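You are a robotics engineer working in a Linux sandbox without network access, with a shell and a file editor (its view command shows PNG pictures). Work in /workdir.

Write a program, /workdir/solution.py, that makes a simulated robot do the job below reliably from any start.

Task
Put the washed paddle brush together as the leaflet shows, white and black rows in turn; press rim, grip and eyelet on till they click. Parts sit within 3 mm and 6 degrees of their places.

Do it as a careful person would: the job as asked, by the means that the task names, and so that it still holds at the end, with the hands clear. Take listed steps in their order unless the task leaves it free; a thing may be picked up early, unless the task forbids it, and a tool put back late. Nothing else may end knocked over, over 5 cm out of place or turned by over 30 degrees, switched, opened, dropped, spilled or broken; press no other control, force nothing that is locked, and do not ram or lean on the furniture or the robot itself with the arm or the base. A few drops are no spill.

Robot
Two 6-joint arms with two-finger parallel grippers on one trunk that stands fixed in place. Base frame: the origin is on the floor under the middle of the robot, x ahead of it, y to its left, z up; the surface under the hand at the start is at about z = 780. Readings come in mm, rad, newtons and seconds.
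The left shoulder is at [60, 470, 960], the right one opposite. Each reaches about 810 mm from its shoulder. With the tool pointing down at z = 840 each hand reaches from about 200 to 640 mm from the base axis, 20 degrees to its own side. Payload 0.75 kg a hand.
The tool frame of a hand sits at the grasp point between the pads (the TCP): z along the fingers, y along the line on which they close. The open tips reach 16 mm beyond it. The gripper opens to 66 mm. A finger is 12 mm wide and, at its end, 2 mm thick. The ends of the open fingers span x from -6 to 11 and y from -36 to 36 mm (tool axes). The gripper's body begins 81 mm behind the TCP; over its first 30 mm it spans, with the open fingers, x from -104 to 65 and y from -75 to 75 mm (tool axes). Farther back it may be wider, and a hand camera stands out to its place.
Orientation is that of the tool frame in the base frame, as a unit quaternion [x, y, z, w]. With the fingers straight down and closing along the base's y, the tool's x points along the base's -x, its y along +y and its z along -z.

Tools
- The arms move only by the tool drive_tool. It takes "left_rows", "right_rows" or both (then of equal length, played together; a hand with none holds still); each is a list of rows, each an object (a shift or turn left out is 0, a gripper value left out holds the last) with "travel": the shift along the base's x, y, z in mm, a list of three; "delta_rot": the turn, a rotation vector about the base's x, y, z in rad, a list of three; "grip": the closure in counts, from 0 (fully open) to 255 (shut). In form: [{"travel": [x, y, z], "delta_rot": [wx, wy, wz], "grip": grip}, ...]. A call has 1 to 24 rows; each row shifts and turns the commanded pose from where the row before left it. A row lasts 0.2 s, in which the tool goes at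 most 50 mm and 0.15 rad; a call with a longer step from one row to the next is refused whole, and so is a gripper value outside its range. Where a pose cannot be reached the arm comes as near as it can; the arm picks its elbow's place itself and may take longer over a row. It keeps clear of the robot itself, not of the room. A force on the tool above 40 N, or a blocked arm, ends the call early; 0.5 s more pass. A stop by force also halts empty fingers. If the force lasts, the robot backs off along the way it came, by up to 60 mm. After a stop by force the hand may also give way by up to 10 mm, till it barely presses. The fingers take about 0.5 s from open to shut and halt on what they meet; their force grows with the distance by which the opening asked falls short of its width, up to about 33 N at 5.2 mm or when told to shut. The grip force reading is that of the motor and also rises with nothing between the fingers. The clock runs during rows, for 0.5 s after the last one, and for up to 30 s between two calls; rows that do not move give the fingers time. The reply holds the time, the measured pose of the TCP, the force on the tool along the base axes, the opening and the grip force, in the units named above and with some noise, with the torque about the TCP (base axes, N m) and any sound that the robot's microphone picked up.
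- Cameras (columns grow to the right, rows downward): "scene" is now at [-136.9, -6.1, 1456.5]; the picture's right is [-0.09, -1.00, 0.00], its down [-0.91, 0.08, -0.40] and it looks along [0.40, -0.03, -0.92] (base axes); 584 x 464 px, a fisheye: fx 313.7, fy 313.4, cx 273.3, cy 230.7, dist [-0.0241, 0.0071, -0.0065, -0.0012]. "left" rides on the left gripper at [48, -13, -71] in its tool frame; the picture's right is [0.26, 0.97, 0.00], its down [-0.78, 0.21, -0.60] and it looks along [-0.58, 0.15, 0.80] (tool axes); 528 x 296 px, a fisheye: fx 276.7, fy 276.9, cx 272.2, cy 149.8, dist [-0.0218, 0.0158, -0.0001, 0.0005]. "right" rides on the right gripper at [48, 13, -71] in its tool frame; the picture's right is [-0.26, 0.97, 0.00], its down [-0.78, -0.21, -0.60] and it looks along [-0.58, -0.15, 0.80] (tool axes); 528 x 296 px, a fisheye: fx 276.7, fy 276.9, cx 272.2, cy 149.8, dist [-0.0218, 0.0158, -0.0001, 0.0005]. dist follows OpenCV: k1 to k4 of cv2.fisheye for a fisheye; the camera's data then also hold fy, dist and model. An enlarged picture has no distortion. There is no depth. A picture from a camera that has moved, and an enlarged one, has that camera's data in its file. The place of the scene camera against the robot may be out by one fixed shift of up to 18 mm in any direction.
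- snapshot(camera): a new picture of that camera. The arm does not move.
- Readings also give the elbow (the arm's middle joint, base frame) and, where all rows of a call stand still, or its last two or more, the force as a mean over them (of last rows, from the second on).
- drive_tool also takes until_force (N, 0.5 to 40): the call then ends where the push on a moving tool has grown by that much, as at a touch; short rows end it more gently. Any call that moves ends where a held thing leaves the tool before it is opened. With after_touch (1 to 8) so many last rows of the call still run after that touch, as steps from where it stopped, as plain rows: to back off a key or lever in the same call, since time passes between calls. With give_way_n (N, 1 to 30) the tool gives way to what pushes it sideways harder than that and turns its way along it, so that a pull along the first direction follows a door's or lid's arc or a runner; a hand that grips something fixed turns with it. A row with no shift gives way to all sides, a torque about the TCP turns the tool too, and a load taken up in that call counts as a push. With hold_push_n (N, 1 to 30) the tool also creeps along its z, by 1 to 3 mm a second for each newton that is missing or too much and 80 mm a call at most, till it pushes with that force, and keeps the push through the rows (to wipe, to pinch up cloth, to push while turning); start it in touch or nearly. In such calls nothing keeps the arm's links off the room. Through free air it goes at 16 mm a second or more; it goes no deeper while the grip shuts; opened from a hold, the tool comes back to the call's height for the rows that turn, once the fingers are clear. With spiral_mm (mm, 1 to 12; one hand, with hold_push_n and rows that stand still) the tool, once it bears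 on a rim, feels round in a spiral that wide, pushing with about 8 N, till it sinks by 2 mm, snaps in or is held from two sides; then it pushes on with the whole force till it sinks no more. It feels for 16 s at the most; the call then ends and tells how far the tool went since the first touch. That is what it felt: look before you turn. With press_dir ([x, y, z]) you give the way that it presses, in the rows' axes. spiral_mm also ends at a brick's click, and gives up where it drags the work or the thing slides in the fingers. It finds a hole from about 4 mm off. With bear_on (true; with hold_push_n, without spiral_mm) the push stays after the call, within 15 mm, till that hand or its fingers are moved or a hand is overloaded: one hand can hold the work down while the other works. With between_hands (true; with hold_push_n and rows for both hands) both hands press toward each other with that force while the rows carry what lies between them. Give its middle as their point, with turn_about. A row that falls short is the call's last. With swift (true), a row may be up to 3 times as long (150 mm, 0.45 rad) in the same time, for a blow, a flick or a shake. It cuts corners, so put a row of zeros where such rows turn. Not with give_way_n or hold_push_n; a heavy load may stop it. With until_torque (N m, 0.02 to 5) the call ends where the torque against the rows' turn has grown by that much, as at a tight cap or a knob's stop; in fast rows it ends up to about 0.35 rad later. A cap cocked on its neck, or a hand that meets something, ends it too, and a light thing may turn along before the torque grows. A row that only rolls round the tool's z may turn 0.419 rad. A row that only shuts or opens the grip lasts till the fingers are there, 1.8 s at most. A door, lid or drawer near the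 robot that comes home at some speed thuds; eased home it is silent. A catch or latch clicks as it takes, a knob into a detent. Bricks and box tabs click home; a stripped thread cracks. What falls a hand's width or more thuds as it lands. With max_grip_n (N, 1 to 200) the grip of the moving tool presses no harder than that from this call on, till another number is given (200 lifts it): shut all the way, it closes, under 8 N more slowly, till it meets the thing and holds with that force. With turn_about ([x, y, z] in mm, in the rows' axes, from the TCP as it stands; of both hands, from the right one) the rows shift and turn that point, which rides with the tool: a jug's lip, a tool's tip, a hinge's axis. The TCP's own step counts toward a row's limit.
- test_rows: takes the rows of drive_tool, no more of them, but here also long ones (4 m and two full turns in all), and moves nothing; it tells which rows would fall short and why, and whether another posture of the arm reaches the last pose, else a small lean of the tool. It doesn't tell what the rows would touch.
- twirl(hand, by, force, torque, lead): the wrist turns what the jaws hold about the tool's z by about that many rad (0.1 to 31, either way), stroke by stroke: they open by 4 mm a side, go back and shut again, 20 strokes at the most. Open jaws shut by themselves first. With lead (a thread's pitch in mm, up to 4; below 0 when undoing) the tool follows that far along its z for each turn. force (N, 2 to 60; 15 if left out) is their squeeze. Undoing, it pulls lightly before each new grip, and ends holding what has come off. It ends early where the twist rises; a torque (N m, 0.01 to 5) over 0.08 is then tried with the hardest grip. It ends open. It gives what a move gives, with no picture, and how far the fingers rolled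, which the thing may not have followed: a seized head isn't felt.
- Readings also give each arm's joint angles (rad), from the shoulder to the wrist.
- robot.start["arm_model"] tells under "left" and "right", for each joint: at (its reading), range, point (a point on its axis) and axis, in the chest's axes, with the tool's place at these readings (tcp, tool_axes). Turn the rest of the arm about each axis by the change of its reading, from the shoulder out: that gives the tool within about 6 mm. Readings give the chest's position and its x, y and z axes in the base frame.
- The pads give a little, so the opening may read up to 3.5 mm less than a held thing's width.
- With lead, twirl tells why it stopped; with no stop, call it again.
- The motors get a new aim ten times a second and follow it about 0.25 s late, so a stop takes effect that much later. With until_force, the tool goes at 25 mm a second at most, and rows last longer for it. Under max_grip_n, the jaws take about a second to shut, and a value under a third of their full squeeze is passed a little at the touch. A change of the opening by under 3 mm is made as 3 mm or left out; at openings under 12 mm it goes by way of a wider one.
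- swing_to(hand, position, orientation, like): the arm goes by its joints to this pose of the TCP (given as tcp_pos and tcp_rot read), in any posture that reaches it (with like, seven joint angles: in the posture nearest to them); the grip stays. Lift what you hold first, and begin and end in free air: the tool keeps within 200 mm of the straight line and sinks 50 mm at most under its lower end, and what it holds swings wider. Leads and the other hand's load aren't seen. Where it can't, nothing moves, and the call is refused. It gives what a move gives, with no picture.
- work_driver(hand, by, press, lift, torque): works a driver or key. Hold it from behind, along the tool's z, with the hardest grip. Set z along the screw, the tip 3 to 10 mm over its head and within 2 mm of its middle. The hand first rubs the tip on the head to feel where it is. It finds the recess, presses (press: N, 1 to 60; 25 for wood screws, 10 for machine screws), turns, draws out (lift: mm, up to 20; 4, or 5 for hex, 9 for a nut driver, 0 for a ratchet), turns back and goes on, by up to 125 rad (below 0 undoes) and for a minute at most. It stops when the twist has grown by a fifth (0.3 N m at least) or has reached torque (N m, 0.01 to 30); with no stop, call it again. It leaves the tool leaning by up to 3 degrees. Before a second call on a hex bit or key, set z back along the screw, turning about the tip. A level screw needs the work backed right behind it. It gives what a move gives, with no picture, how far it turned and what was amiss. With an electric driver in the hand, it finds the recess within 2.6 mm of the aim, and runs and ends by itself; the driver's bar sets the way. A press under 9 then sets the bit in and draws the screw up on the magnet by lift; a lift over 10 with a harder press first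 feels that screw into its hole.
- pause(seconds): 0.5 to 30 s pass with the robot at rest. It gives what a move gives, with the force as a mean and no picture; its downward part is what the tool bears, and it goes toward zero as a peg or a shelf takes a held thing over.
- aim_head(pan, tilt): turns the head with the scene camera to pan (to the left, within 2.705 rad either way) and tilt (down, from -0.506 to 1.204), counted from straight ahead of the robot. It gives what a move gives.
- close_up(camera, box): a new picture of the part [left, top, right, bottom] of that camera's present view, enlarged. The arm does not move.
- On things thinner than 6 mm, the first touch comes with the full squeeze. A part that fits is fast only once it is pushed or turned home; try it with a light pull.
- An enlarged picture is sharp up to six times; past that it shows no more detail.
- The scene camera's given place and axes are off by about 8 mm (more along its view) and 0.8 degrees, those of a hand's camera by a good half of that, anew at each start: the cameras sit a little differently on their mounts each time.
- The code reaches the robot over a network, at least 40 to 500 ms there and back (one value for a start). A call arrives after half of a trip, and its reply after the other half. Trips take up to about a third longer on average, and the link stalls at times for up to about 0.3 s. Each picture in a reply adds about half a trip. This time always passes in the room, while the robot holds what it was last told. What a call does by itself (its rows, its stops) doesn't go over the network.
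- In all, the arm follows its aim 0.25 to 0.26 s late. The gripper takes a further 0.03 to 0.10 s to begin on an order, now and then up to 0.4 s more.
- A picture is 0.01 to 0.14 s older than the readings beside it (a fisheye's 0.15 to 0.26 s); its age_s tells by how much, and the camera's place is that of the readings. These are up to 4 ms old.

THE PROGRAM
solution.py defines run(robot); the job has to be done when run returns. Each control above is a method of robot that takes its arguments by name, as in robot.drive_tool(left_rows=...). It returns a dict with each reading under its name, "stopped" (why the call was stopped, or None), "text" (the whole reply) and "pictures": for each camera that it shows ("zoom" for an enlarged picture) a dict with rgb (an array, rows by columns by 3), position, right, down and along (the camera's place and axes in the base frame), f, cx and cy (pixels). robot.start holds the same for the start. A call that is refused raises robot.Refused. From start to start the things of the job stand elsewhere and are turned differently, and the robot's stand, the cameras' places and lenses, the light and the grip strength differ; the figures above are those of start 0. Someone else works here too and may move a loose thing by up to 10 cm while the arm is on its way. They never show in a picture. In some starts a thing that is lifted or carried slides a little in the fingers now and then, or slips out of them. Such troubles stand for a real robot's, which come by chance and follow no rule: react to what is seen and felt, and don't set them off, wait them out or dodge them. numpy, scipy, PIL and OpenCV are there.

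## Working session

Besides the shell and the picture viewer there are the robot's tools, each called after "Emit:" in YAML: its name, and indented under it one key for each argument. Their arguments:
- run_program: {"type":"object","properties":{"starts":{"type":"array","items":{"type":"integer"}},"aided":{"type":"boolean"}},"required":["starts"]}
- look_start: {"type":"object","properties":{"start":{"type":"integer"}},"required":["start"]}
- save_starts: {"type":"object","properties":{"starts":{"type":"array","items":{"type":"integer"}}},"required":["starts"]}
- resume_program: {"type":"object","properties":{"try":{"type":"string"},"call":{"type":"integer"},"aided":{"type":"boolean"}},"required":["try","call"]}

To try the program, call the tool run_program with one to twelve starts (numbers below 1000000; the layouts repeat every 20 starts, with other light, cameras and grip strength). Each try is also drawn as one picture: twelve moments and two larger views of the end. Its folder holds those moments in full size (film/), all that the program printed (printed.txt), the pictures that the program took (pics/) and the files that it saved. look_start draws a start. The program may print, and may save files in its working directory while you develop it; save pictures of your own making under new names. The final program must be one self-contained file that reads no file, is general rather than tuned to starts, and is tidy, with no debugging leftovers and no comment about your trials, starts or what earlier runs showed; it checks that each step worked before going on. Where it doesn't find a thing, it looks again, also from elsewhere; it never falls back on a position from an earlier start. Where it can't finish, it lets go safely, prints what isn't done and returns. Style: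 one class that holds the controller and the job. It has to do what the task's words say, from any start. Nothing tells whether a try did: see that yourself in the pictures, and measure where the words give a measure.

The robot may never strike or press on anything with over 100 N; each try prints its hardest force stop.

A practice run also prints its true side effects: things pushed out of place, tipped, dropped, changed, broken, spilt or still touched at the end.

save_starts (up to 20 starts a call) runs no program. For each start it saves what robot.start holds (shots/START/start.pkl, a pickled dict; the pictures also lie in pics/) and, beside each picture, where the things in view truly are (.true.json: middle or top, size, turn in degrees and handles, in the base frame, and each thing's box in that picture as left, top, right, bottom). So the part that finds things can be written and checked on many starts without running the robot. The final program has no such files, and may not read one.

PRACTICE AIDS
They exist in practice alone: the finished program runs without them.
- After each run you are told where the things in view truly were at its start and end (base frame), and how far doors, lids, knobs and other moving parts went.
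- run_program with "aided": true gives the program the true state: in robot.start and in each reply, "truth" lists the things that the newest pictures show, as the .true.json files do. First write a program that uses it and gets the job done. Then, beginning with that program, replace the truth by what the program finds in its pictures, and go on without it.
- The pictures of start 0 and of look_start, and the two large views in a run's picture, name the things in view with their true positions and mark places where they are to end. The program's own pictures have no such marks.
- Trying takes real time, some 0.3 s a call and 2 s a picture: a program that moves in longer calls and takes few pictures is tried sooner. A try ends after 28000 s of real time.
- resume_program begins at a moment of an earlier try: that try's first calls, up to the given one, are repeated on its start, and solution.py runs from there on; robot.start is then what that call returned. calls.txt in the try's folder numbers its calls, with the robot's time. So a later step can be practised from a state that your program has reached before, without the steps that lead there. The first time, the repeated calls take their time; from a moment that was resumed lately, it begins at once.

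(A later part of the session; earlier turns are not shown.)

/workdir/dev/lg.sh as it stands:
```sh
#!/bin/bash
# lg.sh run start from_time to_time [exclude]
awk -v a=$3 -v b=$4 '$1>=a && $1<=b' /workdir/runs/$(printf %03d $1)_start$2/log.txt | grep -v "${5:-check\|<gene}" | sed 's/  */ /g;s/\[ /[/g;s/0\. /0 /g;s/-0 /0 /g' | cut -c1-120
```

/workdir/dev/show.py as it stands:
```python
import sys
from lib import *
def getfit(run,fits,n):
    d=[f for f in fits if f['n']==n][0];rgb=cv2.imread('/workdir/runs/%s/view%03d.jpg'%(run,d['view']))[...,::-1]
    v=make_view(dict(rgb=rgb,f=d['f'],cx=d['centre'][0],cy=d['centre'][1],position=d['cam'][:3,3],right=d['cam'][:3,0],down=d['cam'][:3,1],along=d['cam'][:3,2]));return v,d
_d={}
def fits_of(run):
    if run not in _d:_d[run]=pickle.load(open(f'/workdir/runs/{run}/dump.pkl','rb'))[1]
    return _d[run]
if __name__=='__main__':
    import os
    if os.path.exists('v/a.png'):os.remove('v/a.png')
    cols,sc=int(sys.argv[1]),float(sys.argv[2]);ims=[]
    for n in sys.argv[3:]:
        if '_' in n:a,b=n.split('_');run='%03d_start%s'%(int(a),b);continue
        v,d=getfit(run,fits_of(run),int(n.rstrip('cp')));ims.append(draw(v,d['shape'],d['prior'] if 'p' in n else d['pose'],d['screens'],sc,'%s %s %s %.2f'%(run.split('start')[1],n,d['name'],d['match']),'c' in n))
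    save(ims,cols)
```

Emit:
run_program:
  starts: [3,7,9,15,16,17]
  aided: true

```text
start 3: the program ran to its end; ended at 1127 s after 904 calls; force stops 0; side effects: none; picture: runs/024_start3/film.png
truly, at the start (base frame, mm): paddle brush body middle [405.0, 46.0, 785.0], turned -103.0 degrees; pin row middle [335.0, 377.0, 803.0], turned -91.0 degrees; bristle row middle [332.0, 269.0, 802.0], turned -91.0 degrees; pin row middle [334.0, 350.0, 803.0], turned -91.0 degrees; bristle row middle [331.0, 242.0, 802.0], turned -91.0 degrees; pin row middle [333.0, 323.0, 803.0], turned -91.0 degrees; bristle row middle [331.0, 215.0, 802.0], turned -91.0 degrees; pin row middle [333.0, 296.0, 803.0], turned -91.0 degrees; slotted cushion middle [307.0, -20.0, 785.0], turned 73.0 degrees; brush rim middle [368.0, -185.0, 793.0], turned -90.0 degrees; handle grip middle [228.0, -252.0, 786.0], turned -34.0 degrees; hanging eyelet middle [283.0, -113.0, 796.0], turned -145.0 degrees; drying rack middle [333.0, 296.0, 788.0], turned -91.0 degrees; hairbrush middle [574.0, 340.0, 796.0], turned 1.0 degrees; hair clump middle [646.0, 342.0, 814.0]; hairbrush middle [563.0, 486.0, 796.0], turned 9.0 degrees
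truly, at the end (base frame, mm): paddle brush body middle [405.0, 47.0, 785.0], turned -106.0 degrees; pin row middle [399.0, 27.0, 799.0], turned 75.0 degrees; bristle row middle [395.0, 14.0, 798.0], turned 75.0 degrees; pin row middle [392.0, 1.0, 799.0], turned 74.0 degrees; bristle row middle [388.0, -11.0, 798.0], turned -106.0 degrees; pin row middle [385.0, -24.0, 799.0], turned 75.0 degrees; bristle row middle [381.0, -36.0, 798.0], turned 75.0 degrees; pin row middle [378.0, -48.0, 799.0], turned 75.0 degrees; slotted cushion middle [388.0, -11.0, 789.0], turned 74.0 degrees; brush rim middle [388.0, -11.0, 792.0], turned 74.0 degrees; handle grip middle [417.0, 92.0, 793.0], turned 74.0 degrees; hanging eyelet middle [431.0, 143.0, 789.0], turned -163.0 degrees; drying rack middle [333.0, 296.0, 788.0], turned -92.0 degrees; tail comb middle [245.0, -570.0, 759.0], turned -82.0 degrees; brush parts board middle [380.0, -185.0, 787.0], turned -90.0 degrees; hairbrush middle [563.0, 486.0, 796.0], turned 9.0 degrees
done 2.9

start 7: the program ran to its end; ended at 1662 s after 1009 calls; force stops 0; side effects: none; picture: runs/024_start7/film.png
truly, at the start (base frame, mm): paddle brush body middle [438.0, -124.0, 785.0], turned -105.0 degrees; pin row middle [308.0, 219.0, 803.0], turned -91.0 degrees; bristle row middle [305.0, 111.0, 802.0], turned -91.0 degrees; pin row middle [307.0, 192.0, 803.0], turned -91.0 degrees; bristle row middle [305.0, 84.0, 802.0], turned -91.0 degrees; pin row middle [307.0, 165.0, 803.0], turned -91.0 degrees; bristle row middle [304.0, 57.0, 802.0], turned -91.0 degrees; pin row middle [306.0, 138.0, 803.0], turned -91.0 degrees; slotted cushion middle [472.0, -170.0, 789.0], turned -101.0 degrees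; brush rim middle [369.0, -348.0, 793.0], turned -94.0 degrees; handle grip middle [272.0, -197.0, 786.0], turned 153.0 degrees; hanging eyelet middle [410.0, -246.0, 788.0], turned 11.0 degrees; brush parts board middle [381.0, -349.0, 787.0], turned -94.0 degrees; drying rack middle [306.0, 138.0, 788.0], turned -91.0 degrees; brush leaflet middle [642.0, -110.0, 913.0], turned -84.0 degrees; hairbrush middle [574.0, 190.0, 796.0], turned 1.0 degrees
truly, at the end (base frame, mm): paddle brush body middle [321.0, -2.0, 785.0], turned -165.0 degrees; pin row middle [300.0, -8.0, 799.0], turned -166.0 degrees; bristle row middle [287.0, -11.0, 798.0], turned 14.0 degrees; pin row middle [275.0, -14.0, 799.0], turned -166.0 degrees; bristle row middle [262.0, -17.0, 798.0], turned 14.0 degrees; pin row middle [249.0, -20.0, 799.0], turned -166.0 degrees; bristle row middle [237.0, -23.0, 798.0], turned 14.0 degrees; pin row middle [224.0, -26.0, 799.0], turned 14.0 degrees; slotted cushion middle [262.0, -17.0, 789.0], turned 14.0 degrees; brush rim middle [263.0, -17.0, 792.0], turned -166.0 degrees; handle grip middle [366.0, 10.0, 793.0], turned 15.0 degrees; hanging eyelet middle [409.0, -248.0, 788.0], turned 11.0 degrees; brush parts board middle [375.0, -355.0, 787.0], turned -94.0 degrees; brush leaflet middle [642.0, -110.0, 913.0], turned -84.0 degrees; drying rack middle [308.0, 138.0, 788.0], turned -91.0 degrees; hairbrush middle [563.0, 336.0, 796.0], turned 9.0 degrees
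truly, parts that move: sideboard right door turns from 0 (shut) to 88 (open) degrees: 0 at the start, 0 to 0 on the way, 0 at the end
1155 s: the eyelet was not found
1204 s: the eyelet was not found
1275 s: the eyelet was not found
1320 s: the eyelet was not found
1406 s: the eyelet has moved
1462 s: the eyelet is not where it was
1540 s: the body was not found
1661 s: the eyelet is not where it was
,spread)
  File "solution.py", line 1173, in look
    raise Trouble(f"the {thing.name} is not where it was")
<run_path>.Trouble: the eyelet is not where it was

start 9: the program ran to its end; ended at 1060 s after 837 calls; force stops 0; side effects: none; picture: runs/024_start9/film.png
truly, at the start (base frame, mm): paddle brush body middle [408.0, 7.0, 785.0], turned -90.0 degrees; pin row middle [263.0, 322.0, 803.0], turned -75.0 degrees; bristle row middle [290.0, 218.0, 802.0], turned -75.0 degrees; pin row middle [269.0, 296.0, 803.0], turned -75.0 degrees; bristle row middle [297.0, 191.0, 802.0], turned -75.0 degrees; pin row middle [276.0, 270.0, 803.0], turned -75.0 degrees; bristle row middle [304.0, 165.0, 802.0], turned -75.0 degrees; pin row middle [283.0, 244.0, 803.0], turned -75.0 degrees; slotted cushion middle [436.0, -115.0, 793.0], turned -91.0 degrees; brush rim middle [366.0, -233.0, 793.0], turned -90.0 degrees; handle grip middle [314.0, 77.0, 786.0], turned -30.0 degrees; hanging eyelet middle [336.0, 12.0, 788.0], turned 125.0 degrees; drying rack middle [283.0, 244.0, 788.0], turned -75.0 degrees; brush parts board middle [378.0, -233.0, 787.0], turned -90.0 degrees; brush leaflet middle [655.0, -41.0, 913.0], turned -82.0 degrees; hairbrush middle [574.0, 290.0, 796.0], turned 1.0 degrees
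truly, at the end (base frame, mm): paddle brush body middle [380.0, 95.0, 785.0], turned -90.0 degrees; pin row middle [380.0, 73.0, 799.0], turned -89.0 degrees; bristle row middle [380.0, 60.0, 798.0], turned -89.0 degrees; pin row middle [380.0, 47.0, 799.0], turned -89.0 degrees; bristle row middle [380.0, 34.0, 798.0], turned -90.0 degrees; pin row middle [380.0, 21.0, 799.0], turned -89.0 degrees; bristle row middle [381.0, 8.0, 798.0], turned 91.0 degrees; pin row middle [380.0, -5.0, 799.0], turned -89.0 degrees; slotted cushion middle [380.0, 34.0, 789.0], turned 91.0 degrees; brush rim middle [380.0, 34.0, 792.0], turned -89.0 degrees; handle grip middle [380.0, 141.0, 793.0], turned 90.0 degrees; hanging eyelet middle [380.0, 194.0, 789.0], turned 32.0 degrees; drying rack middle [286.0, 242.0, 788.0], turned -75.0 degrees; tail comb middle [245.0, -620.0, 759.0], turned -82.0 degrees; brush parts board middle [378.0, -233.0, 787.0], turned -90.0 degrees; hairbrush middle [563.0, 436.0, 796.0], turned 9.0 degrees
truly, parts that move: sideboard top drawer slides from 0 (shut) to 400 (open) mm: 0 at the start, 0 to 0 on the way, 0 at the end
done 2.4

start 15: the program ran to its end; ended at 1068 s after 772 calls; force stops 0; side effects: none; picture: runs/024_start15/film.png
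truly, at the start (base frame, mm): paddle brush body middle [387.0, -105.0, 785.0], turned -77.0 degrees; pin row middle [281.0, 215.0, 803.0], turned -76.0 degrees; bristle row middle [307.0, 111.0, 802.0], turned -76.0 degrees; pin row middle [287.0, 189.0, 803.0], turned -76.0 degrees; bristle row middle [313.0, 85.0, 802.0], turned -76.0 degrees; pin row middle [294.0, 163.0, 803.0], turned -76.0 degrees; bristle row middle [320.0, 58.0, 802.0], turned -76.0 degrees; pin row middle [300.0, 137.0, 803.0], turned -76.0 degrees; slotted cushion middle [455.0, -287.0, 793.0], turned 34.0 degrees; brush rim middle [362.0, -345.0, 793.0], turned -87.0 degrees; handle grip middle [504.0, -421.0, 786.0], turned 3.0 degrees; hanging eyelet middle [239.0, -172.0, 788.0], turned -134.0 degrees; drying rack middle [300.0, 137.0, 788.0], turned -76.0 degrees; brush parts board middle [374.0, -344.0, 787.0], turned -87.0 degrees; hairbrush middle [574.0, 190.0, 796.0], turned 1.0 degrees; brush leaflet middle [646.0, -172.0, 913.0], turned -91.0 degrees
truly, at the end (base frame, mm): paddle brush body middle [344.0, -58.0, 785.0], turned 152.0 degrees; pin row middle [324.0, -47.0, 799.0], turned 152.0 degrees; bristle row middle [313.0, -41.0, 798.0], turned 152.0 degrees; pin row middle [301.0, -35.0, 799.0], turned -28.0 degrees; bristle row middle [290.0, -29.0, 798.0], turned 152.0 degrees; pin row middle [278.0, -22.0, 799.0], turned 152.0 degrees; bristle row middle [267.0, -17.0, 798.0], turned -28.0 degrees; pin row middle [255.0, -10.0, 799.0], turned -28.0 degrees; slotted cushion middle [290.0, -29.0, 789.0], turned -28.0 degrees; brush rim middle [290.0, -29.0, 792.0], turned 152.0 degrees; handle grip middle [385.0, -80.0, 793.0], turned -28.0 degrees; hanging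 eyelet middle [431.0, -104.0, 789.0], turned 151.0 degrees; brush parts board middle [372.0, -344.0, 787.0], turned -88.0 degrees; drying rack middle [298.0, 137.0, 788.0], turned -76.0 degrees; tail comb middle [245.0, -720.0, 759.0], turned -82.0 degrees; hairbrush middle [563.0, 336.0, 796.0], turned 9.0 degrees
984 s: the eyelet has moved
done 2.0

start 16: the program ran to its end; ended at 1293 s after 875 calls; force stops 0; side effects: none; picture: runs/024_start16/film.png
truly, at the start (base frame, mm): paddle brush body middle [412.0, 28.0, 785.0], turned -65.0 degrees; pin row middle [303.0, 375.0, 803.0], turned -92.0 degrees; bristle row middle [300.0, 267.0, 802.0], turned -92.0 degrees; pin row middle [302.0, 348.0, 803.0], turned -92.0 degrees; bristle row middle [299.0, 240.0, 802.0], turned -92.0 degrees; pin row middle [302.0, 321.0, 803.0], turned -92.0 degrees; bristle row middle [299.0, 213.0, 802.0], turned -92.0 degrees; pin row middle [301.0, 294.0, 803.0], turned -92.0 degrees; slotted cushion middle [486.0, 10.0, 789.0], turned -49.0 degrees; brush rim middle [368.0, -185.0, 793.0], turned -90.0 degrees; handle grip middle [252.0, -64.0, 786.0], turned -158.0 degrees; hanging eyelet middle [232.0, -130.0, 788.0], turned -25.0 degrees; brush parts board middle [380.0, -185.0, 787.0], turned -90.0 degrees; drying rack middle [301.0, 294.0, 788.0], turned -92.0 degrees; brush leaflet middle [665.0, -28.0, 913.0], turned -94.0 degrees; hairbrush middle [574.0, 340.0, 796.0], turned 1.0 degrees
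truly, at the end (base frame, mm): paddle brush body middle [329.0, 26.0, 785.0], turned 29.0 degrees; pin row middle [348.0, 37.0, 799.0], turned -150.0 degrees; bristle row middle [359.0, 43.0, 798.0], turned -151.0 degrees; pin row middle [371.0, 50.0, 799.0], turned 29.0 degrees; bristle row middle [382.0, 56.0, 798.0], turned -151.0 degrees; pin row middle [393.0, 63.0, 799.0], turned -151.0 degrees; bristle row middle [405.0, 69.0, 798.0], turned -151.0 degrees; pin row middle [416.0, 76.0, 799.0], turned 30.0 degrees; slotted cushion middle [382.0, 56.0, 789.0], turned 30.0 degrees; brush rim middle [382.0, 56.0, 792.0], turned 30.0 degrees; handle grip middle [289.0, 4.0, 793.0], turned -151.0 degrees; hanging eyelet middle [243.0, -22.0, 789.0], turned 121.0 degrees; drying rack middle [306.0, 291.0, 788.0], turned -92.0 degrees; tail comb middle [245.0, -570.0, 759.0], turned -82.0 degrees; brush parts board middle [380.0, -185.0, 787.0], turned -90.0 degrees; hairbrush middle [563.0, 486.0, 796.0], turned 9.0 degrees
truly, parts that move: sideboard top drawer slides from 0 (shut) to 400 (open) mm: 0 at the start, 0 to 0 on the way, 0 at the end
1144 s: the eyelet has moved
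1179 s: the eyelet has moved
done 2.7

start 17: the program ran to its end; ended at 1180 s after 803 calls; force stops 0; side effects: none; picture: runs/024_start17/film.png
truly, at the start (base frame, mm): paddle brush body middle [458.0, -37.0, 785.0], turned -91.0 degrees; pin row middle [368.0, 259.0, 803.0], turned -102.0 degrees; bristle row middle [345.0, 153.0, 802.0], turned -102.0 degrees; pin row middle [362.0, 232.0, 803.0], turned -102.0 degrees; bristle row middle [340.0, 126.0, 802.0], turned -102.0 degrees; pin row middle [357.0, 206.0, 803.0], turned -102.0 degrees; bristle row middle [334.0, 100.0, 802.0], turned -102.0 degrees; pin row middle [351.0, 179.0, 803.0], turned -102.0 degrees; slotted cushion middle [504.0, -65.0, 790.0], turned -119.0 degrees; brush rim middle [415.0, -273.0, 793.0], turned -93.0 degrees; handle grip middle [300.0, -238.0, 792.0], turned 164.0 degrees; hanging eyelet middle [475.0, -301.0, 796.0], turned 119.0 degrees; drying rack middle [351.0, 179.0, 788.0], turned -102.0 degrees; brush parts board middle [427.0, -274.0, 787.0], turned -93.0 degrees; brush leaflet middle [693.0, -132.0, 913.0], turned -96.0 degrees; hairbrush middle [624.0, 240.0, 796.0], turned 1.0 degrees
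truly, at the end (base frame, mm): paddle brush body middle [458.0, 61.0, 785.0], turned 46.0 degrees; pin row middle [473.0, 77.0, 799.0], turned -134.0 degrees; bristle row middle [482.0, 86.0, 798.0], turned 46.0 degrees; pin row middle [491.0, 95.0, 799.0], turned 46.0 degrees; bristle row middle [500.0, 104.0, 798.0], turned 45.0 degrees; pin row middle [510.0, 114.0, 799.0], turned 46.0 degrees; bristle row middle [349.0, 140.0, 798.0], turned -100.0 degrees; pin row middle [528.0, 132.0, 799.0], turned -134.0 degrees; slotted cushion middle [501.0, 104.0, 789.0], turned 46.0 degrees; brush rim middle [415.0, -273.0, 793.0], turned -93.0 degrees; handle grip middle [300.0, -238.0, 792.0], turned 164.0 degrees; hanging eyelet middle [475.0, -301.0, 796.0], turned 119.0 degrees; drying rack middle [362.0, 213.0, 788.0], turned -100.0 degrees; sideboard top drawer middle [442.0, 352.0, 640.0], slid to 0.0 (shut 0.0, open 400.0); brush parts board middle [427.0, -274.0, 787.0], turned -93.0 degrees; hairbrush middle [624.0, 240.0, 796.0], turned 1.0 degrees
truly, parts that move: sideboard top drawer slides from 0 (shut) to 400 (open) mm: 0 at the start, 0 to 0 on the way, 0 at the end; sideboard right door turns from 0 (shut) to 88 (open) degrees: 0 at the start, 0 to 0 on the way, 0 at the end
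360 s: the body has moved
541 s: the rack has moved
954 s: the fingers did not close on the row 6
984 s: the fingers did not close on the row 6
1012 s: the fingers did not close on the row 6
1046 s: the fingers did not close on the row 6
1085 s: the fingers did not close on the row 6
1116 s: the fingers did not close on the row 6
1140 s: the fingers did not close on the row 6
1180 s: the fingers did not close on the row 6
solution.py", line 1481, in pick
    raise Trouble(f"the fingers did not close on the {thing.name}")
<run_path>.Trouble: the fingers did not close on the row 6
```

```bash
cd /workdir; for s in 3 7 9 15 16 17; do echo "== $s"; grep -h "contact\| seat \| press \|snap" runs/024_start$s/log.txt | grep -v "row" | sed 's/  */ /g;s/\[ /[/g;s/0\. /0 /g;s/-0 /0 /g' | awk '{if($2=="contact"){n++; o=o" "$(NF-4)} else if($2=="seat"){print $1,$3,"tries",n,"outs",o,"|",$4,$5,$6,$7,$8,$9,$10,$11,$12;n=0;o=""} else if($2=="press"){printf "p%s ",$3} else printf "SNAP "}'; done | cut -c1-170
```

```text
== 3
207 cushion tries 1 outs  1.0 | [-0.2 0.2 -0.2 0.1 0 0.1] out -0.2 T(394
734 rim tries 8 outs  0.7 0.5 1.1 1.1 -2.5 0.1 0.4 2.1 | [-1.6 0.2 1.6 0.3 -0.4 -0.1] out 2.0 T(391
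p14 p20 SNAP p26 762 rim tries 0 outs  | [-0.7 0.1 0.6 0.4 0.1 -0.1] out 0.8 T(389
996 grip tries 3 outs  3.5 3.2 2.9 | [-0.7 0.1 1.6 0 -0.5 -0.4] out 1.8 T(414
p14 SNAP p20 1017 grip tries 0 outs  | [-0.5 0.7 1.5 -0.1 0 -0.2] out 1.6 T(414
1097 eyelet tries 1 outs  2.9 | [0.2 -0.1 1.7 0.3 0.6 0 ] out 1.9
SNAP p14 1122 eyelet tries 0 outs  | [0.2 0.1 1.1 0.1 0 0 ] out 1.1
== 7
349 cushion tries 1 outs  1.1 | [-0.2 0.3 -0.4 0.1 0 0.3] out -0.4 T(266
978 rim tries 9 outs  0.7 0.7 0.7 0.2 0.5 0.8 -0.6 6.8 2.9 | [1. 0.2 2. -1.2 -0.1 -0.3] out 2.6 T(264
p14 SNAP p20 1012 rim tries 0 outs  | [0.3 0.2 0.6 -0.2 -0.4 -0.4] out 1.0 T(264
1104 grip tries 1 outs  2.1 | [-0.8 -0.4 1. 0 0.4 0.2] out 1.2 T(368
p14 p20 SNAP p26 1133 grip tries 0 outs  | [0 -1.9 1.6 0.6 0 -0.1] out 1.7 T(366
== 9
330 cushion tries 1 outs  1.3 | [-0.9 0 0.7 -0.3 0.2 0 ] out 1.0
832 rim tries 8 outs  0.3 0.9 0.4 0.2 0.2 -0.0 3.3 1.4 | [1.7 -0.1 1.9 0.5 0.1 0.2] out 2.3 T(383
p14 p20 SNAP p26 860 rim tries 0 outs  | [0.1 1.2 1.3 0.5 -0.1 0.9] out 1.5 T(381
936 grip tries 1 outs  1.8 | [-0.4 0 1.6 0.1 -0.8 -0.2] out 2.0 T(378
p14 SNAP p20 959 grip tries 0 outs  | [0.2 0.2 1.5 0.1 0.3 -0.1] out 1.7 T(378
1031 eyelet tries 1 outs  1.9 | [0.2 -0.5 1.6 0.1 -0.3 0 ] out 1.7
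SNAP p14 1055 eyelet tries 0 outs  | [-0.1 0 0.6 0 -0.3 0 ] out 0.7
== 15
262 cushion tries 2 outs  1.7 1.0 | [0.1 -0.4 0.1 0 0.1 -0.2] out 0.2 T(294
797 rim tries 8 outs  1.3 1.0 0.6 0.5 2.7 0.8 -0.3 1.7 | [0.3 0.2 1.3 0.2 0 0 ] out 1.4
p14 SNAP p20 818 rim tries 0 outs  | [0.4 -0.1 0.6 -0.7 0 0.1] out 1.0 T(291
920 grip tries 1 outs  2.4 | [-0.8 -0.4 1.2 0.1 -0.6 0.1] out 1.5 T(384
p14 SNAP p20 945 grip tries 0 outs  | [-1.1 0.1 1.2 0 -0.6 -0.1] out 1.5 T(384
1030 eyelet tries 1 outs  2.4 | [0.3 -0.6 2.1 0.1 0.2 0 ] out 2.1
SNAP p14 1063 eyelet tries 0 outs  | [0.2 -0.1 1.9 0.1 0.2 0 ] out 1.9
== 16
388 cushion tries 1 outs  1.1 | [0.4 0.2 -0.1 0.5 0.6 -0.2] out 0.5 T(392
997 rim tries 8 outs  0.5 0.2 0.5 0.4 0.5 1.0 1.2 2.9 | [0.8 -0.3 1.6 -0.4 0.1 -0.1] out 1.9 T(387
p14 SNAP p20 1021 rim tries 0 outs  | [0.3 -0.6 1.1 0.1 -0.2 -0.3] out 1.3 T(385
1080 grip tries 1 outs  2.4 | [-0.2 -0.3 1.3 0.2 -0.1 0.2] out 1.3 T(291
p14 p20 SNAP p26 1106 grip tries 0 outs  | [0.1 0.6 1.4 -0.3 0.1 -0.1] out 1.5 T(291
1258 eyelet tries 1 outs  2.6 | [0.5 -0.1 1.6 -0.2 0.2 0 ] out 1.7
SNAP p14 1283 eyelet tries 0 outs  | [0 -0.3 0.9 -0.2 0.1 0 ] out 0.9
== 17
528 cushion tries 4 outs  1.8 2.1 2.0 1.7 | [0.3 -0.7 0.6 -0.1 0 -0.2] out 0.6 T(505
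```

```bash
cd /workdir; dev/lg.sh 24 17 505 600 'check\|settle\| fit row' | cut -c1-130; echo; dev/lg.sh 24 17 925 990 'check\|settle'
```

```text
520 sunk insert [-0.2 0.7 1. -0.3 0.4 0.5] 6.0
521 fit 119 fit cushion 0.80 0.85 [0 0 0.2 0 0.2 0 ] z785.1 T(503 99 790 y44)
521 fit 120 refit body 0.87 0.15 [-0.1 0.4 0 0 0 0.1] z779.9 T(460 58 786 y44)
521 contact [0.1 0.3 1.2 -0.2 0.6 0.4] out 1.7 T(503 99 790 y44)
528 fit 121 refit body 0.80 0.38 [0.8 0.3 -1.2 0 0 0.4] z778.7 T(461 58 785 y44)
528 fit 122 inspe cushion 0.80 0.88 [1. -0.7 -1.8 0.2 -0.6 -0.1] z783.3 T(505 100 789 y44)
528 seat cushion [0.3 -0.7 0.6 -0.1 0 -0.2] out 0.6 T(505 100 789 y44)
528 PICK left row 1 (366 250 791 y-13 t0) grasp 5 lean 5 stretch 373 call 332
537 fit 123 refit rack 0.71 0.29 [-7.8 5.3 0.2 -0.1 0 1.5] z779.8 T(362 212 788 y-100)
541 fit 124 searc rack 0.87 0.66 [-34.3 3.1 0.5 0 -0.3 1.8] z780.1 T(362 212 788 y-100)
541 fit 125 searc rack 0.87 0.66 [-34.4 3. 0.4 -0.1 -0.3 1.8] z780.0 T(362 212 788 y-100)
541 fit 126 searc rack 0.87 0.66 [-34.3 3.1 0.5 0.1 -0.3 1.8] z780.1 T(362 212 788 y-100)
541 fit 127 searc rack 0.87 0.66 [-34.4 3. 0.2 -0.1 -0.1 1.8] z779.8 T(362 212 788 y-100)
541 fit 128 searc rack 0.87 0.66 [-34.3 3.1 0.3 -0.1 -0.1 1.8] z779.9 T(362 212 788 y-100)
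541 TROUBLE the rack has moved call 339
548 PICK left row 1 (374 284 791 y-11 t0) grasp 15 lean 5 stretch 378 call 340
556 fit 129 refit rack 0.85 0.54 [-0.1 1.9 0.1 0 0.1 0 ] z779.9 T(362 212 788 y-100)
562 fit 130 refit rack 0.81 0.46 [-0.3 0.2 0 0 0 0.1] z779.8 T(362 212 788 y-100)
568 held 32.9 [0 -0.9 0.7 -0.6 0.2 0.3]
568 INSERT row 1 (500 88 779 y43 t0) stretch 581 call 354
573 fit 134 refit body 0.76 0.48 [0.4 0.1 1.2 0 0 -0.2] z779.9 T(461 58 785 y44)
576 fit 136 refit body 0.74 0.47 [-0.2 0.2 0 0 0.1 0 ] z780.0 T(461 58 785 y44)
587 fit 138 refit body 0.72 0.46 [0 -0.3 -0.2 0 -0.1 0 ] z779.7 T(461 58 785 y44)

926 fit 213 refit body 0.79 0.62 [-0.3 0 -0.1 0 0.1 0 ] z779.7 T(458 61 785 y46)
926 fit 214 inspe row 4 0.74 0.47 [-0.1 -0.1 0.2 -1.3 1. 0.4] z787.6 T(491 95 799 y46)
926 seat row 4 [0.4 1.2 0.4 -0.5 0.3 -0.1] out 0.6 T(491 95 799 y46)
926 PICK left row 6 (345 124 791 y-11 t0) grasp 5 lean 5 stretch 438 call 641
935 fit 215 refit rack 0.80 0.81 [0.3 -0.7 -0.4 0 0 0 ] z779.4 T(362 213 788 y-100)
951 fit 216 refit rack 0.73 0.66 [-0.2 0 0.2 0 0 0 ] z779.6 T(362 213 788 y-100)
954 TROUBLE the fingers did not close on the row 6 call 661
966 fit 217 searc rack 0.85 0.90 [-0.3 1.3 -0.1 0 -0.1 -0.1] z779.6 T(362 213 788 y-100)
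966 fit 218 searc rack 0.85 0.90 [-0.3 1.3 -0.1 0 -0.1 -0.1] z779.5 T(362 213 788 y-100)
966 fit 219 searc rack 0.70 0.84 [-27.4 1.5 -0.2 0.7 0.4 0 ] z779.4 T(362 213 788 y-100)
966 fit 220 searc rack 0.85 0.90 [-0.3 1.3 -0.1 0 0 -0.1] z779.6 T(362 213 788 y-100)
966 fit 221 searc rack 0.69 0.90 [-27.4 1.3 0 0 0 -0.1] z779.7 T(362 213 788 y-100)
966 PICK left row 6 (345 125 791 y-11 t0) grasp 15 lean 5 stretch 466 call 668
975 fit 222 refit rack 0.81 0.26 [0 -1.7 0 0 0.1 0.1] z779.6 T(362 213 788 y-100)
980 fit 223 refit rack 0.81 0.24 [0.2 0.4 -0.1 0 0 0 ] z779.5 T(362 213 788 y-100)
984 TROUBLE the fingers did not close on the row 6 call 678
```

```bash
cd /workdir; grep "refit rack\|PICK left row" runs/024_start17/log.txt | awk '{printf "%s:%s:%s  ",$1,$3,($2=="PICK"?$5:"")}'; python3 dev/show.py 4 0.6 24_17 124 $(grep "refit rack" runs/024_start17/log.txt | awk '$1>800 && $1<960{print $3}' | tail -6) 217
```

```text
528:left:1  537:123:  548:left:1  556:129:  562:130:  616:left:3  626:143:  632:144:  671:left:5  680:157:  686:158:  754:left:7  759:171:  768:172:  809:left:2  813:185:  825:186:  872:left:4  877:201:  885:202:  926:left:6  935:215:  951:216:  966:left:6  975:222:  980:223:  992:left:6  1000:229:  1008:230:  1024:left:6  1032:236:  1044:237:  1059:left:6  1073:243:  1082:244:  1097:left:6  1105:250:  1113:251:  1124:left:6  1132:257:  1137:258:  1153:left:6  1162:264:  1177:265:  
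```

View /workdir/v/a.png

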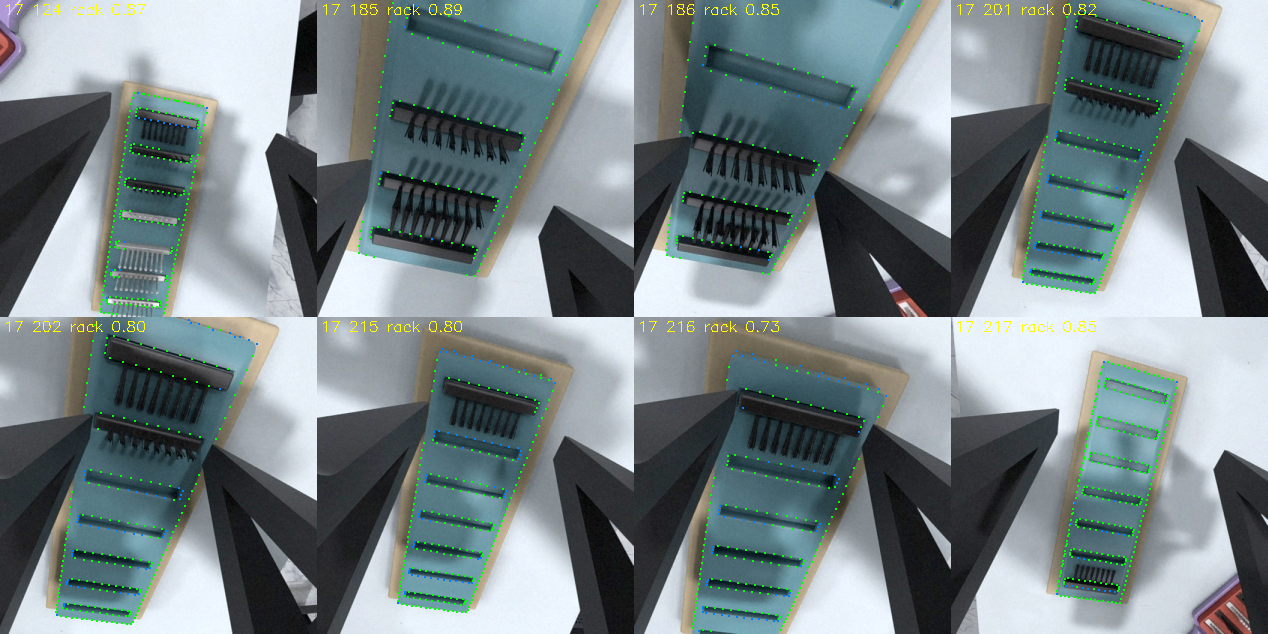

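```bash
cd /workdir; dev/lg.sh 24 17 120 545 'check\|settle\|fit fit\| fit [0-9]* fit' | awk '!($4=="searc" && $1==t && $5==n){print} {t=$1;n=$5}' | cut -c1-118 | head -90
```

```text
127 fit 24 searc body 0.79 0.91 [-0.4 -0.1 -1.3 0.1 -0.1 -0.8] z778.7 T(458 -37 785 y-91)
127 fit 29 adopt cushion 0.93 0.88 [1.8 0.5 4.9 -5.6 -3.5 -0.8] z784.9 T(504 -65 790 y-119)
135 fit 30 searc cushion 0.96 0.88 [-1.2 -0.5 -1. -0.2 0.3 -0.1] z783.9 T(504 -65 790 y-119)
135 PICK right cushion (509 -69 784 y-120 t7) grasp 13 lean -15 stretch 559 call 76
140 fit 35 refit cushion 0.86 0.88 [0 0 0.1 0 -0.1 -0.1] z783.8 T(504 -65 790 y-119)
152 fit 36 refit cushion 0.89 0.88 [0 0.2 0.2 0 0.1 0.1] z783.9 T(504 -65 790 y-119)
159 held 47.8 [0.6 -0.1 0.9 0.2 0.1 -0.3]
159 PUT cushion (348 -88 780 y105 t0)
171 sunk put 1.4 5.5
173 sunk put 5.3 9.7
178 put [-0.5 1.2 -0.7 0.5 0.1 -0.2]
178 SPOT (444 72 780 y30 t0) 3s
193 fit 41 searc body 0.78 0.82 [7.1 -14.1 0.7 -0.2 0 -0.3] z779.6 T(457 -36 785 y-91)
193 fit 46 adopt cushion 0.87 0.34 [-1.7 14.4 0.3 2. -0.5 -1.3] z779.8 T(341 -86 785 y105)
193 PICK left body (448 -108 780 y-92 t0) grasp 17 lean 25 stretch 570 call 111
209 fit 47 refit body 0.85 0.60 [0.6 -0.6 0.4 0 0.1 -0.3] z779.9 T(457 -36 785 y-91)
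224 fit 48 refit body 0.83 0.43 [-0.1 0.1 -0.1 0 0 0.1] z779.8 T(457 -36 785 y-91)
231 held 23.0 [0.1 0.2 -1.5 0.3 0.7 0.2]
231 PUT body (444 72 780 y30 t0)
248 sunk put 7.3 12.2
252 put [3. 0.7 5.4 0 -0.1 0 ]
262 fit 53 searc body 0.85 0.85 [-1.5 0.3 -2.6 0 3.8 0.2] z782.8 T(399 53 792 y31)
262 fit 58 adopt cushion 0.02 0.48 [-5.8 3.5 5.2 -0.3 -1.9 0.5] z785.1 T(315 41 785 y78)
269 fit 59 searc cushion 0.18 0.83 [51.9 25.5 6.2 -3.5 -2.3 -24.5] z787.4 T(315 41 785 y78)
284 fit 64 searc cushion 0.90 0.66 [128.6 -4.3 -1.5 -4. -0.2 -26. ] z778.8 T(315 41 785 y78)
298 fit 69 searc cushion 0.91 0.68 [1.5 -0.3 -0.4 0.2 0.3 0 ] z779.1 T(315 41 785 y78)
298 PICK left cushion (309 33 779 y78 t0) grasp 36 lean 15 stretch 522 call 159
311 fit 74 refit cushion 0.80 0.68 [0 -0.4 0.1 0 0 0.1] z779.2 T(315 41 785 y78)
320 fit 75 refit cushion 0.82 0.70 [0 0 0 0 0 -0.1] z779.2 T(315 41 785 y78)
326 held 48.0 [0.2 0.1 1.5 0 -0.1 0.1]
326 INSERT cushion (445 74 783 y30 t4) stretch 552 call 176
332 fit 79 refit body 0.18 0.17 [-2.4 -0.4 0 0 0 0 ] z782.9 T(461 58 785 y44)
343 fit 80 searc body 0.56 0.90 [33.7 -21. -4.2 -4.3 -12.1 13.4] z776.3 T(461 58 785 y44)
351 fit 85 searc body 0.75 0.92 [55.3 -15.2 0.7 -0.2 -3.4 12.8] z779.8 T(461 58 785 y44)
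360 fit 90 searc body 0.81 0.74 [0.1 -0.2 -0.4 0 0.3 -0.2] z779.6 T(461 58 785 y44)
360 TROUBLE the body has moved call 189
366 INSERT cushion (500 88 780 y43 t0) stretch 582 call 190
376 fit 96 refit body 0.86 0.15 [0 -0.8 0 0 -0.1 -0.4] z779.9 T(461 58 785 y44)
379 fit 98 refit body 0.81 0.18 [-0.1 -0.2 -0.1 0 0 -0.1] z779.8 T(461 58 785 y44)
386 fit 100 refit body 0.83 0.19 [0 -0.1 0.1 0 0 0 ] z779.9 T(461 58 785 y44)
402 sunk insert [0.5 -0.4 1. 0.2 -0.3 0 ] 6.8
403 fit 102 refit body 0.88 0.10 [-0.2 -0.3 0 0 0 -0.1] z779.9 T(461 58 786 y44)
403 contact [0.6 -0.3 1.3 0.3 0.5 0.1] out 1.8 T(505 99 790 y43)
408 fit 104 refit body 0.79 0.17 [-0.3 0.5 -0.2 0 0 0.2] z779.8 T(461 58 785 y44)
418 fit 106 refit body 0.83 0.20 [0.2 0 0.1 0 0 0 ] z779.9 T(461 58 785 y44)
440 sunk insert [0.3 0.7 1.2 0.4 -0.4 0.1] 5.2
441 fit 108 refit body 0.89 0.14 [-0.2 0.3 0 0 0 0.3] z779.9 T(460 58 786 y44)
441 contact [0.4 0.3 1.6 0.4 0.5 -0.3] out 2.1 T(504 99 790 y43)
446 fit 110 refit body 0.73 0.13 [-0.3 -0.1 -0.1 0 0 -0.1] z779.8 T(460 58 785 y44)
463 fit 112 refit body 0.79 0.21 [0.2 0 0.1 0 0 0 ] z779.9 T(460 58 785 y44)
469 sunk insert [-0.2 0.3 0.8 -0.1 -0.3 0.2] 4.9
470 fit 114 refit body 0.87 0.14 [0.1 0.5 0 0 0 0 ] z779.9 T(460 58 786 y44)
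470 contact [-0.2 -0.3 1.3 -0.2 0.8 0.2] out 2.0 T(504 99 790 y44)
475 fit 116 refit body 0.86 0.20 [-0.1 -0.3 -0.2 0 0 -0.1] z779.7 T(460 58 785 y44)
482 fit 118 refit body 0.88 0.11 [-0.2 -0.2 0.3 0 0 0 ] z779.9 T(460 58 785 y44)
520 sunk insert [-0.2 0.7 1. -0.3 0.4 0.5] 6.0
521 fit 120 refit body 0.87 0.15 [-0.1 0.4 0 0 0 0.1] z779.9 T(460 58 786 y44)
521 contact [0.1 0.3 1.2 -0.2 0.6 0.4] out 1.7 T(503 99 790 y44)
528 fit 121 refit body 0.80 0.38 [0.8 0.3 -1.2 0 0 0.4] z778.7 T(461 58 785 y44)
528 fit 122 inspe cushion 0.80 0.88 [1. -0.7 -1.8 0.2 -0.6 -0.1] z783.3 T(505 100 789 y44)
528 seat cushion [0.3 -0.7 0.6 -0.1 0 -0.2] out 0.6 T(505 100 789 y44)
528 PICK left row 1 (366 250 791 y-13 t0) grasp 5 lean 5 stretch 373 call 332
537 fit 123 refit rack 0.71 0.29 [-7.8 5.3 0.2 -0.1 0 1.5] z779.8 T(362 212 788 y-100)
541 fit 124 searc rack 0.87 0.66 [-34.3 3.1 0.5 0 -0.3 1.8] z780.1 T(362 212 788 y-100)
541 TROUBLE the rack has moved call 339
```

```bash
cd /workdir; dev/lg.sh 24 7 1134 1470 'check\|settle\| fit [0-9]* fit' | cut -c1-118 | awk '$4!="searc" || $6>0.6 || !($1 in s){print; s[$1]=1}' | head -50
```

```text
1141 fit 235 searc eyelet 0.51 0.87 [6.3 -3.8 13. -90.5 32. 116.5] z793.0 T(410 -246 788 y11)
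1155 fit 240 searc eyelet 0.53 0.87 [12.3 -48.1 5.3 -45.6 63. 61. ] z785.3 T(410 -246 788 y11)
1155 TROUBLE the eyelet was not found call 780
1178 SURVEY ['eyelet(422 -254 780 y11 t0)']
1190 fit 245 searc eyelet 0.43 0.87 [5.3 -3.3 13.5 -84.9 32.3 118.3] z793.5 T(410 -246 788 y11)
1204 fit 250 searc eyelet 0.53 0.87 [13.1 -47.9 13.3 -46.2 63.2 61.1] z793.3 T(410 -246 788 y11)
1204 TROUBLE the eyelet was not found call 799
1223 SURVEY ['eyelet(422 -254 780 y11 t0)']
1235 fit 255 searc eyelet 0.49 0.87 [5.7 -4.1 13.3 -92.7 28.9 118.2] z793.3 T(410 -246 788 y11)
1241 fit 260 searc eyelet 0.58 0.87 [-9.3 -22.7 -7.7 -41.7 67.5 53.4] z772.3 T(410 -246 788 y11)
1241 fit 261 searc eyelet 0.67 0.87 [-3.5 -14.2 13.7 69.4 52.3 -88.4] z793.7 T(410 -246 788 y11)
1241 fit 262 searc eyelet 0.67 0.87 [-2.9 -15.8 5.5 69.2 52.7 -88.1] z785.5 T(410 -246 788 y11)
1259 fit 265 searc eyelet 0.42 0.85 [-3. -14.6 18.6 137.5 -0.4 -34.6] z792.9 T(410 -246 788 y11)
1259 fit 267 searc eyelet 0.64 0.86 [-6.2 2.4 -20.7 8.1 -3.8 -2.2] z786.7 T(410 -246 788 y11)
1259 fit 269 searc eyelet 0.61 0.86 [-4.7 2.7 -21.3 9.4 -3.6 -2.2] z785.2 T(410 -246 788 y11)
1259 PICK right eyelet (426 -249 785 y-105 t73) grasp 127 lean 25 stretch 360 call 820
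1266 fit 270 refit eyelet 0.52 0.86 [-1.5 -0.1 0.2 -0.6 0.2 0 ] z786.6 T(410 -246 788 y11)
1269 fit 271 searc eyelet 0.49 0.86 [-2. -3.6 21.5 -8.1 1.7 2.3] z793.4 T(410 -246 788 y11)
1275 fit 276 searc eyelet 0.38 0.88 [33.9 0.8 20.3 -168.8 1.1 49.1] z758.7 T(410 -246 788 y11)
1275 TROUBLE the eyelet was not found call 829
1293 SURVEY ['eyelet(422 -254 780 y11 t0)']
1306 fit 281 searc eyelet 0.43 0.87 [3.8 -3.3 13.7 -87.9 26.3 122. ] z793.7 T(410 -246 788 y11)
1320 fit 286 searc eyelet 0.50 0.86 [-26.3 -39.3 -21.6 -45.2 62.8 61.1] z758.4 T(410 -246 788 y11)
1320 TROUBLE the eyelet was not found call 847
1340 SURVEY ['eyelet(422 -254 780 y11 t0)']
1353 fit 291 searc eyelet 0.42 0.87 [5.5 -3.7 13.4 -87.5 26.4 122.1] z793.4 T(410 -246 788 y11)
1360 fit 296 searc eyelet 0.69 0.87 [0.9 -15.2 13.7 69.4 52.1 -88.5] z793.7 T(410 -246 788 y11)
1360 fit 297 searc eyelet 0.65 0.87 [-12.5 -12.7 5.5 69.2 52.4 -88.3] z785.5 T(410 -246 788 y11)
1360 fit 298 searc eyelet 0.65 0.87 [-11.2 -11.7 13.6 69. 52.6 -88.2] z793.6 T(410 -246 788 y11)
1360 fit 300 searc eyelet 0.61 0.87 [-0.6 -16.2 5. 67.1 49.4 -90.6] z785.0 T(410 -246 788 y11)
1375 fit 301 searc eyelet 0.45 0.86 [5.3 -16.3 17.1 137.2 0.7 -32.1] z792.6 T(410 -246 788 y11)
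1375 fit 305 searc eyelet 0.62 0.86 [3.5 -1.1 -21.5 8.8 -3.3 -2.2] z785.3 T(410 -246 788 y11)
1375 PICK right eyelet (426 -249 785 y-105 t73) grasp 127 lean 25 stretch 360 call 868
1381 fit 306 refit eyelet 0.52 0.86 [-1.1 -0.1 0 -0.6 0.2 0 ] z786.3 T(410 -246 788 y11)
1384 fit 307 searc eyelet 0.47 0.86 [-1.9 0.3 20.9 -7.8 -0.4 2.4] z793.2 T(410 -246 788 y11)
1390 fit 312 searc eyelet 0.55 0.87 [34.9 -2.5 22.1 -172.4 -0.2 49.1] z758.4 T(410 -246 788 y11)
1390 fit 313 searc eyelet 0.72 0.87 [-7.5 2.2 -0.1 -0.1 8.5 0 ] z792.4 T(410 -246 788 y11)
1406 fit 317 searc eyelet 0.60 0.87 [10.5 -3.5 23.1 -8.9 -6.8 1.6] z785.4 T(410 -246 788 y11)
1406 TROUBLE the eyelet has moved call 880
1409 PICK right eyelet (419 -270 785 y-96 t75) grasp 127 lean 25 stretch 361 call 881
1413 fit 322 refit eyelet 0.21 0.86 [0.6 -0.3 0.3 0.1 0.1 0 ] z784.9 T(410 -246 788 y11)
1416 fit 323 searc eyelet 0.49 0.86 [27.4 -1.5 -2.9 -166.5 0.4 34.2] z758.3 T(410 -246 788 y11)
1422 fit 328 searc eyelet 0.62 0.87 [13.7 -1.5 1.5 -168.2 -0.1 33.2] z772.6 T(410 -246 788 y11)
1422 fit 329 searc eyelet 0.62 0.87 [27. -1.9 -2.4 -167.5 0.1 33.7] z758.7 T(410 -246 788 y11)
1422 fit 332 searc eyelet 0.70 0.87 [-5.7 3.9 -21.7 8.8 -1.7 -2.3] z785.1 T(410 -246 788 y11)
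1436 fit 333 searc eyelet 0.59 0.86 [-1.9 -0.3 21.7 -7.6 1.2 2.3] z793.3 T(410 -246 788 y11)
1462 fit 338 refit eyelet 0.10 0.85 [-0.2 -1.1 0.2 0.1 0 0 ] z786.3 T(410 -246 788 y11)
1462 TROUBLE the eyelet is not where it was call 914
```

```bash
cd /workdir; python3 dev/show.py 6 0.5 24_7 235c 269c 270c 313c 317c 332c; cp v/a.png v/b.png; grep "eyelet" runs/024_start16/log.txt | grep "refit\|TROUB\|searc.* 0\.[789]" | sed 's/  */ /g' | cut -c1-110 | head -24
```

```text
1111 fit 216 searc eyelet 0.51 0.87 [ -5.2 -25.4 4.9 80.3 16.7 -135.6] z784.9 T(232 -130 788 y-25)
1111 fit 217 searc eyelet 0.52 0.87 [ -11.5 -28.7 -7.9 80.4 16.7 -135.6] z772.1 T(232 -130 788 y-25)
1117 fit 221 searc eyelet 0.83 0.81 [ -0.9 3.2 -14.7 0.2 0.1 -0. ] z765.3 T(232 -130 788 y-25)
1117 fit 222 searc eyelet 0.77 0.81 [ 0.1 3.3 -3.6 0.4 -0.4 -0. ] z776.4 T(232 -130 788 y-25)
1117 fit 223 searc eyelet 0.82 0.79 [ -1.7 3.3 -25.7 -0.5 0.1 -0. ] z754.3 T(232 -130 788 y-25)
1117 fit 224 searc eyelet 0.73 0.79 [ 0.5 2.7 -0.1 0. 0. 0. ] z779.9 T(232 -130 788 y-25)
1117 fit 225 searc eyelet 0.64 0.84 [ 16.7 136.8 4. -90.9 25.5 122.8] z784.0 T(232 -130 788 y-25)
1128 fit 226 searc eyelet 0.56 0.86 [ -5.7 -23.2 20.7 79.1 16.2 -136. ] z785.9 T(232 -130 788 y-25)
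1128 fit 227 searc eyelet 0.54 0.86 [ -1.9 -21.4 27.9 79.1 16.2 -136. ] z793.2 T(232 -130 788 y-25)
1128 fit 228 searc eyelet 0.26 0.88 [ 31.7 3.4 7.1 94.9 26.7 -118.7] z772.3 T(232 -130 788 y-25)
1139 fit 231 refit eyelet 0.07 0.76 [-0.9 2.9 -0. -0. -0. 0. ] z786.7 T(232 -130 788 y-25)
1144 fit 232 searc eyelet 0.48 0.86 [ 28.3 -38.4 23.1 -165.5 2.1 67.4] z772.5 T(232 -130 788 y-25)
1144 fit 233 searc eyelet 0.57 0.85 [ 30.9 40.5 27.1 165.6 -0.7 -68.6] z773.1 T(232 -130 788 y-25)
1144 fit 235 searc eyelet 0.48 0.85 [ 18.8 -39.9 32.2 164.8 -1. -71.5] z785.2 T(232 -130 788 y-25)
1144 fit 236 searc eyelet 0.36 0.85 [ 22.8 37.9 39.4 164.8 -1. -71.5] z786.2 T(232 -130 788 y-25)
1144 TROUBLE the eyelet has moved call 783
1156 fit 237 refit eyelet 0.13 0.81 [ 4.6 2.6 0.7 -0. 0.1 0. ] z768.9 T(232 -130 788 y-25)
1161 fit 238 searc eyelet 0.51 0.85 [-14.3 32.1 22.7 174.1 0. -43.3] z792.8 T(232 -130 788 y-25)
1161 fit 239 searc eyelet 0.53 0.85 [ -14.4 16.2 22.3 -174.4 0.3 43.3] z792.8 T(232 -130 788 y-25)
1161 fit 240 searc eyelet 0.47 0.85 [ 22.5 21.2 25.8 -175.4 0.6 36.1] z758.1 T(232 -130 788 y-25)
1161 fit 241 searc eyelet 0.36 0.85 [ -8.2 37.2 19.8 172.1 0.2 -49.6] z786.1 T(232 -130 788 y-25)
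1161 fit 242 searc eyelet 0.33 0.86 [ -3.7 31.6 34.1 172.1 0.2 -49.6] z785.5 T(232 -130 788 y-25)
1166 fit 243 searc eyelet 0.83 0.76 [ 23.1 62.9 53.7 1. -75.6 0.3] z764.7 T(232 -130 788 y-25)
1166 fit 244 searc eyelet 0.77 0.76 [ 11.8 59.4 55.2 0.6 -75.5 -0.1] z776.0 T(232 -130 788 y-25)
```

View /workdir/v/a.png

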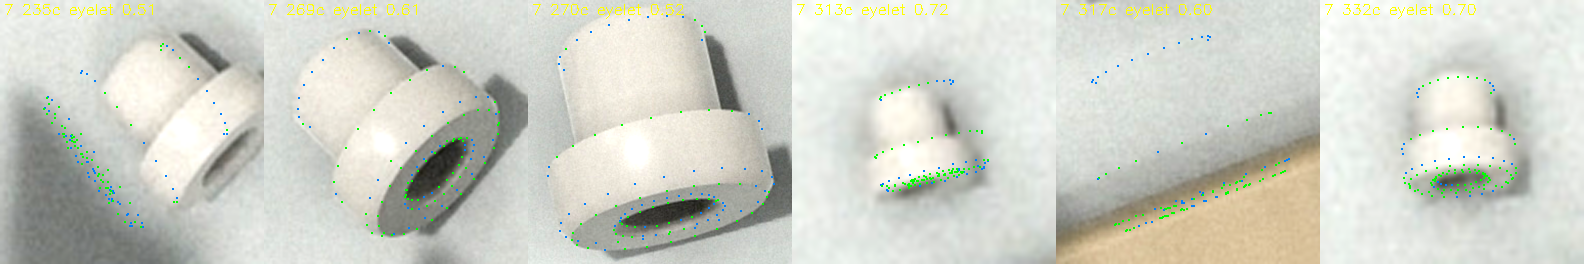

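```bash
cd /workdir; python3 - <<'E'
import cv2,glob,numpy as np
f=sorted(glob.glob('runs/02[14]_*/over1.png'));f=[x for x in f if 'start5' not in x]
ims=[cv2.resize(cv2.imread(x),None,fx=1/3,fy=1/3,interpolation=cv2.INTER_AREA) for x in f]
for i,x in zip(ims,f):cv2.putText(i,x.split('start')[1].split('/')[0],(5,25),0,.8,(0,255,255),2)
cv2.imwrite('v/a.png',np.vstack([np.hstack(ims[k:k+3]) for k in(0,3,6)]))
E
```

```text
(no output)
```

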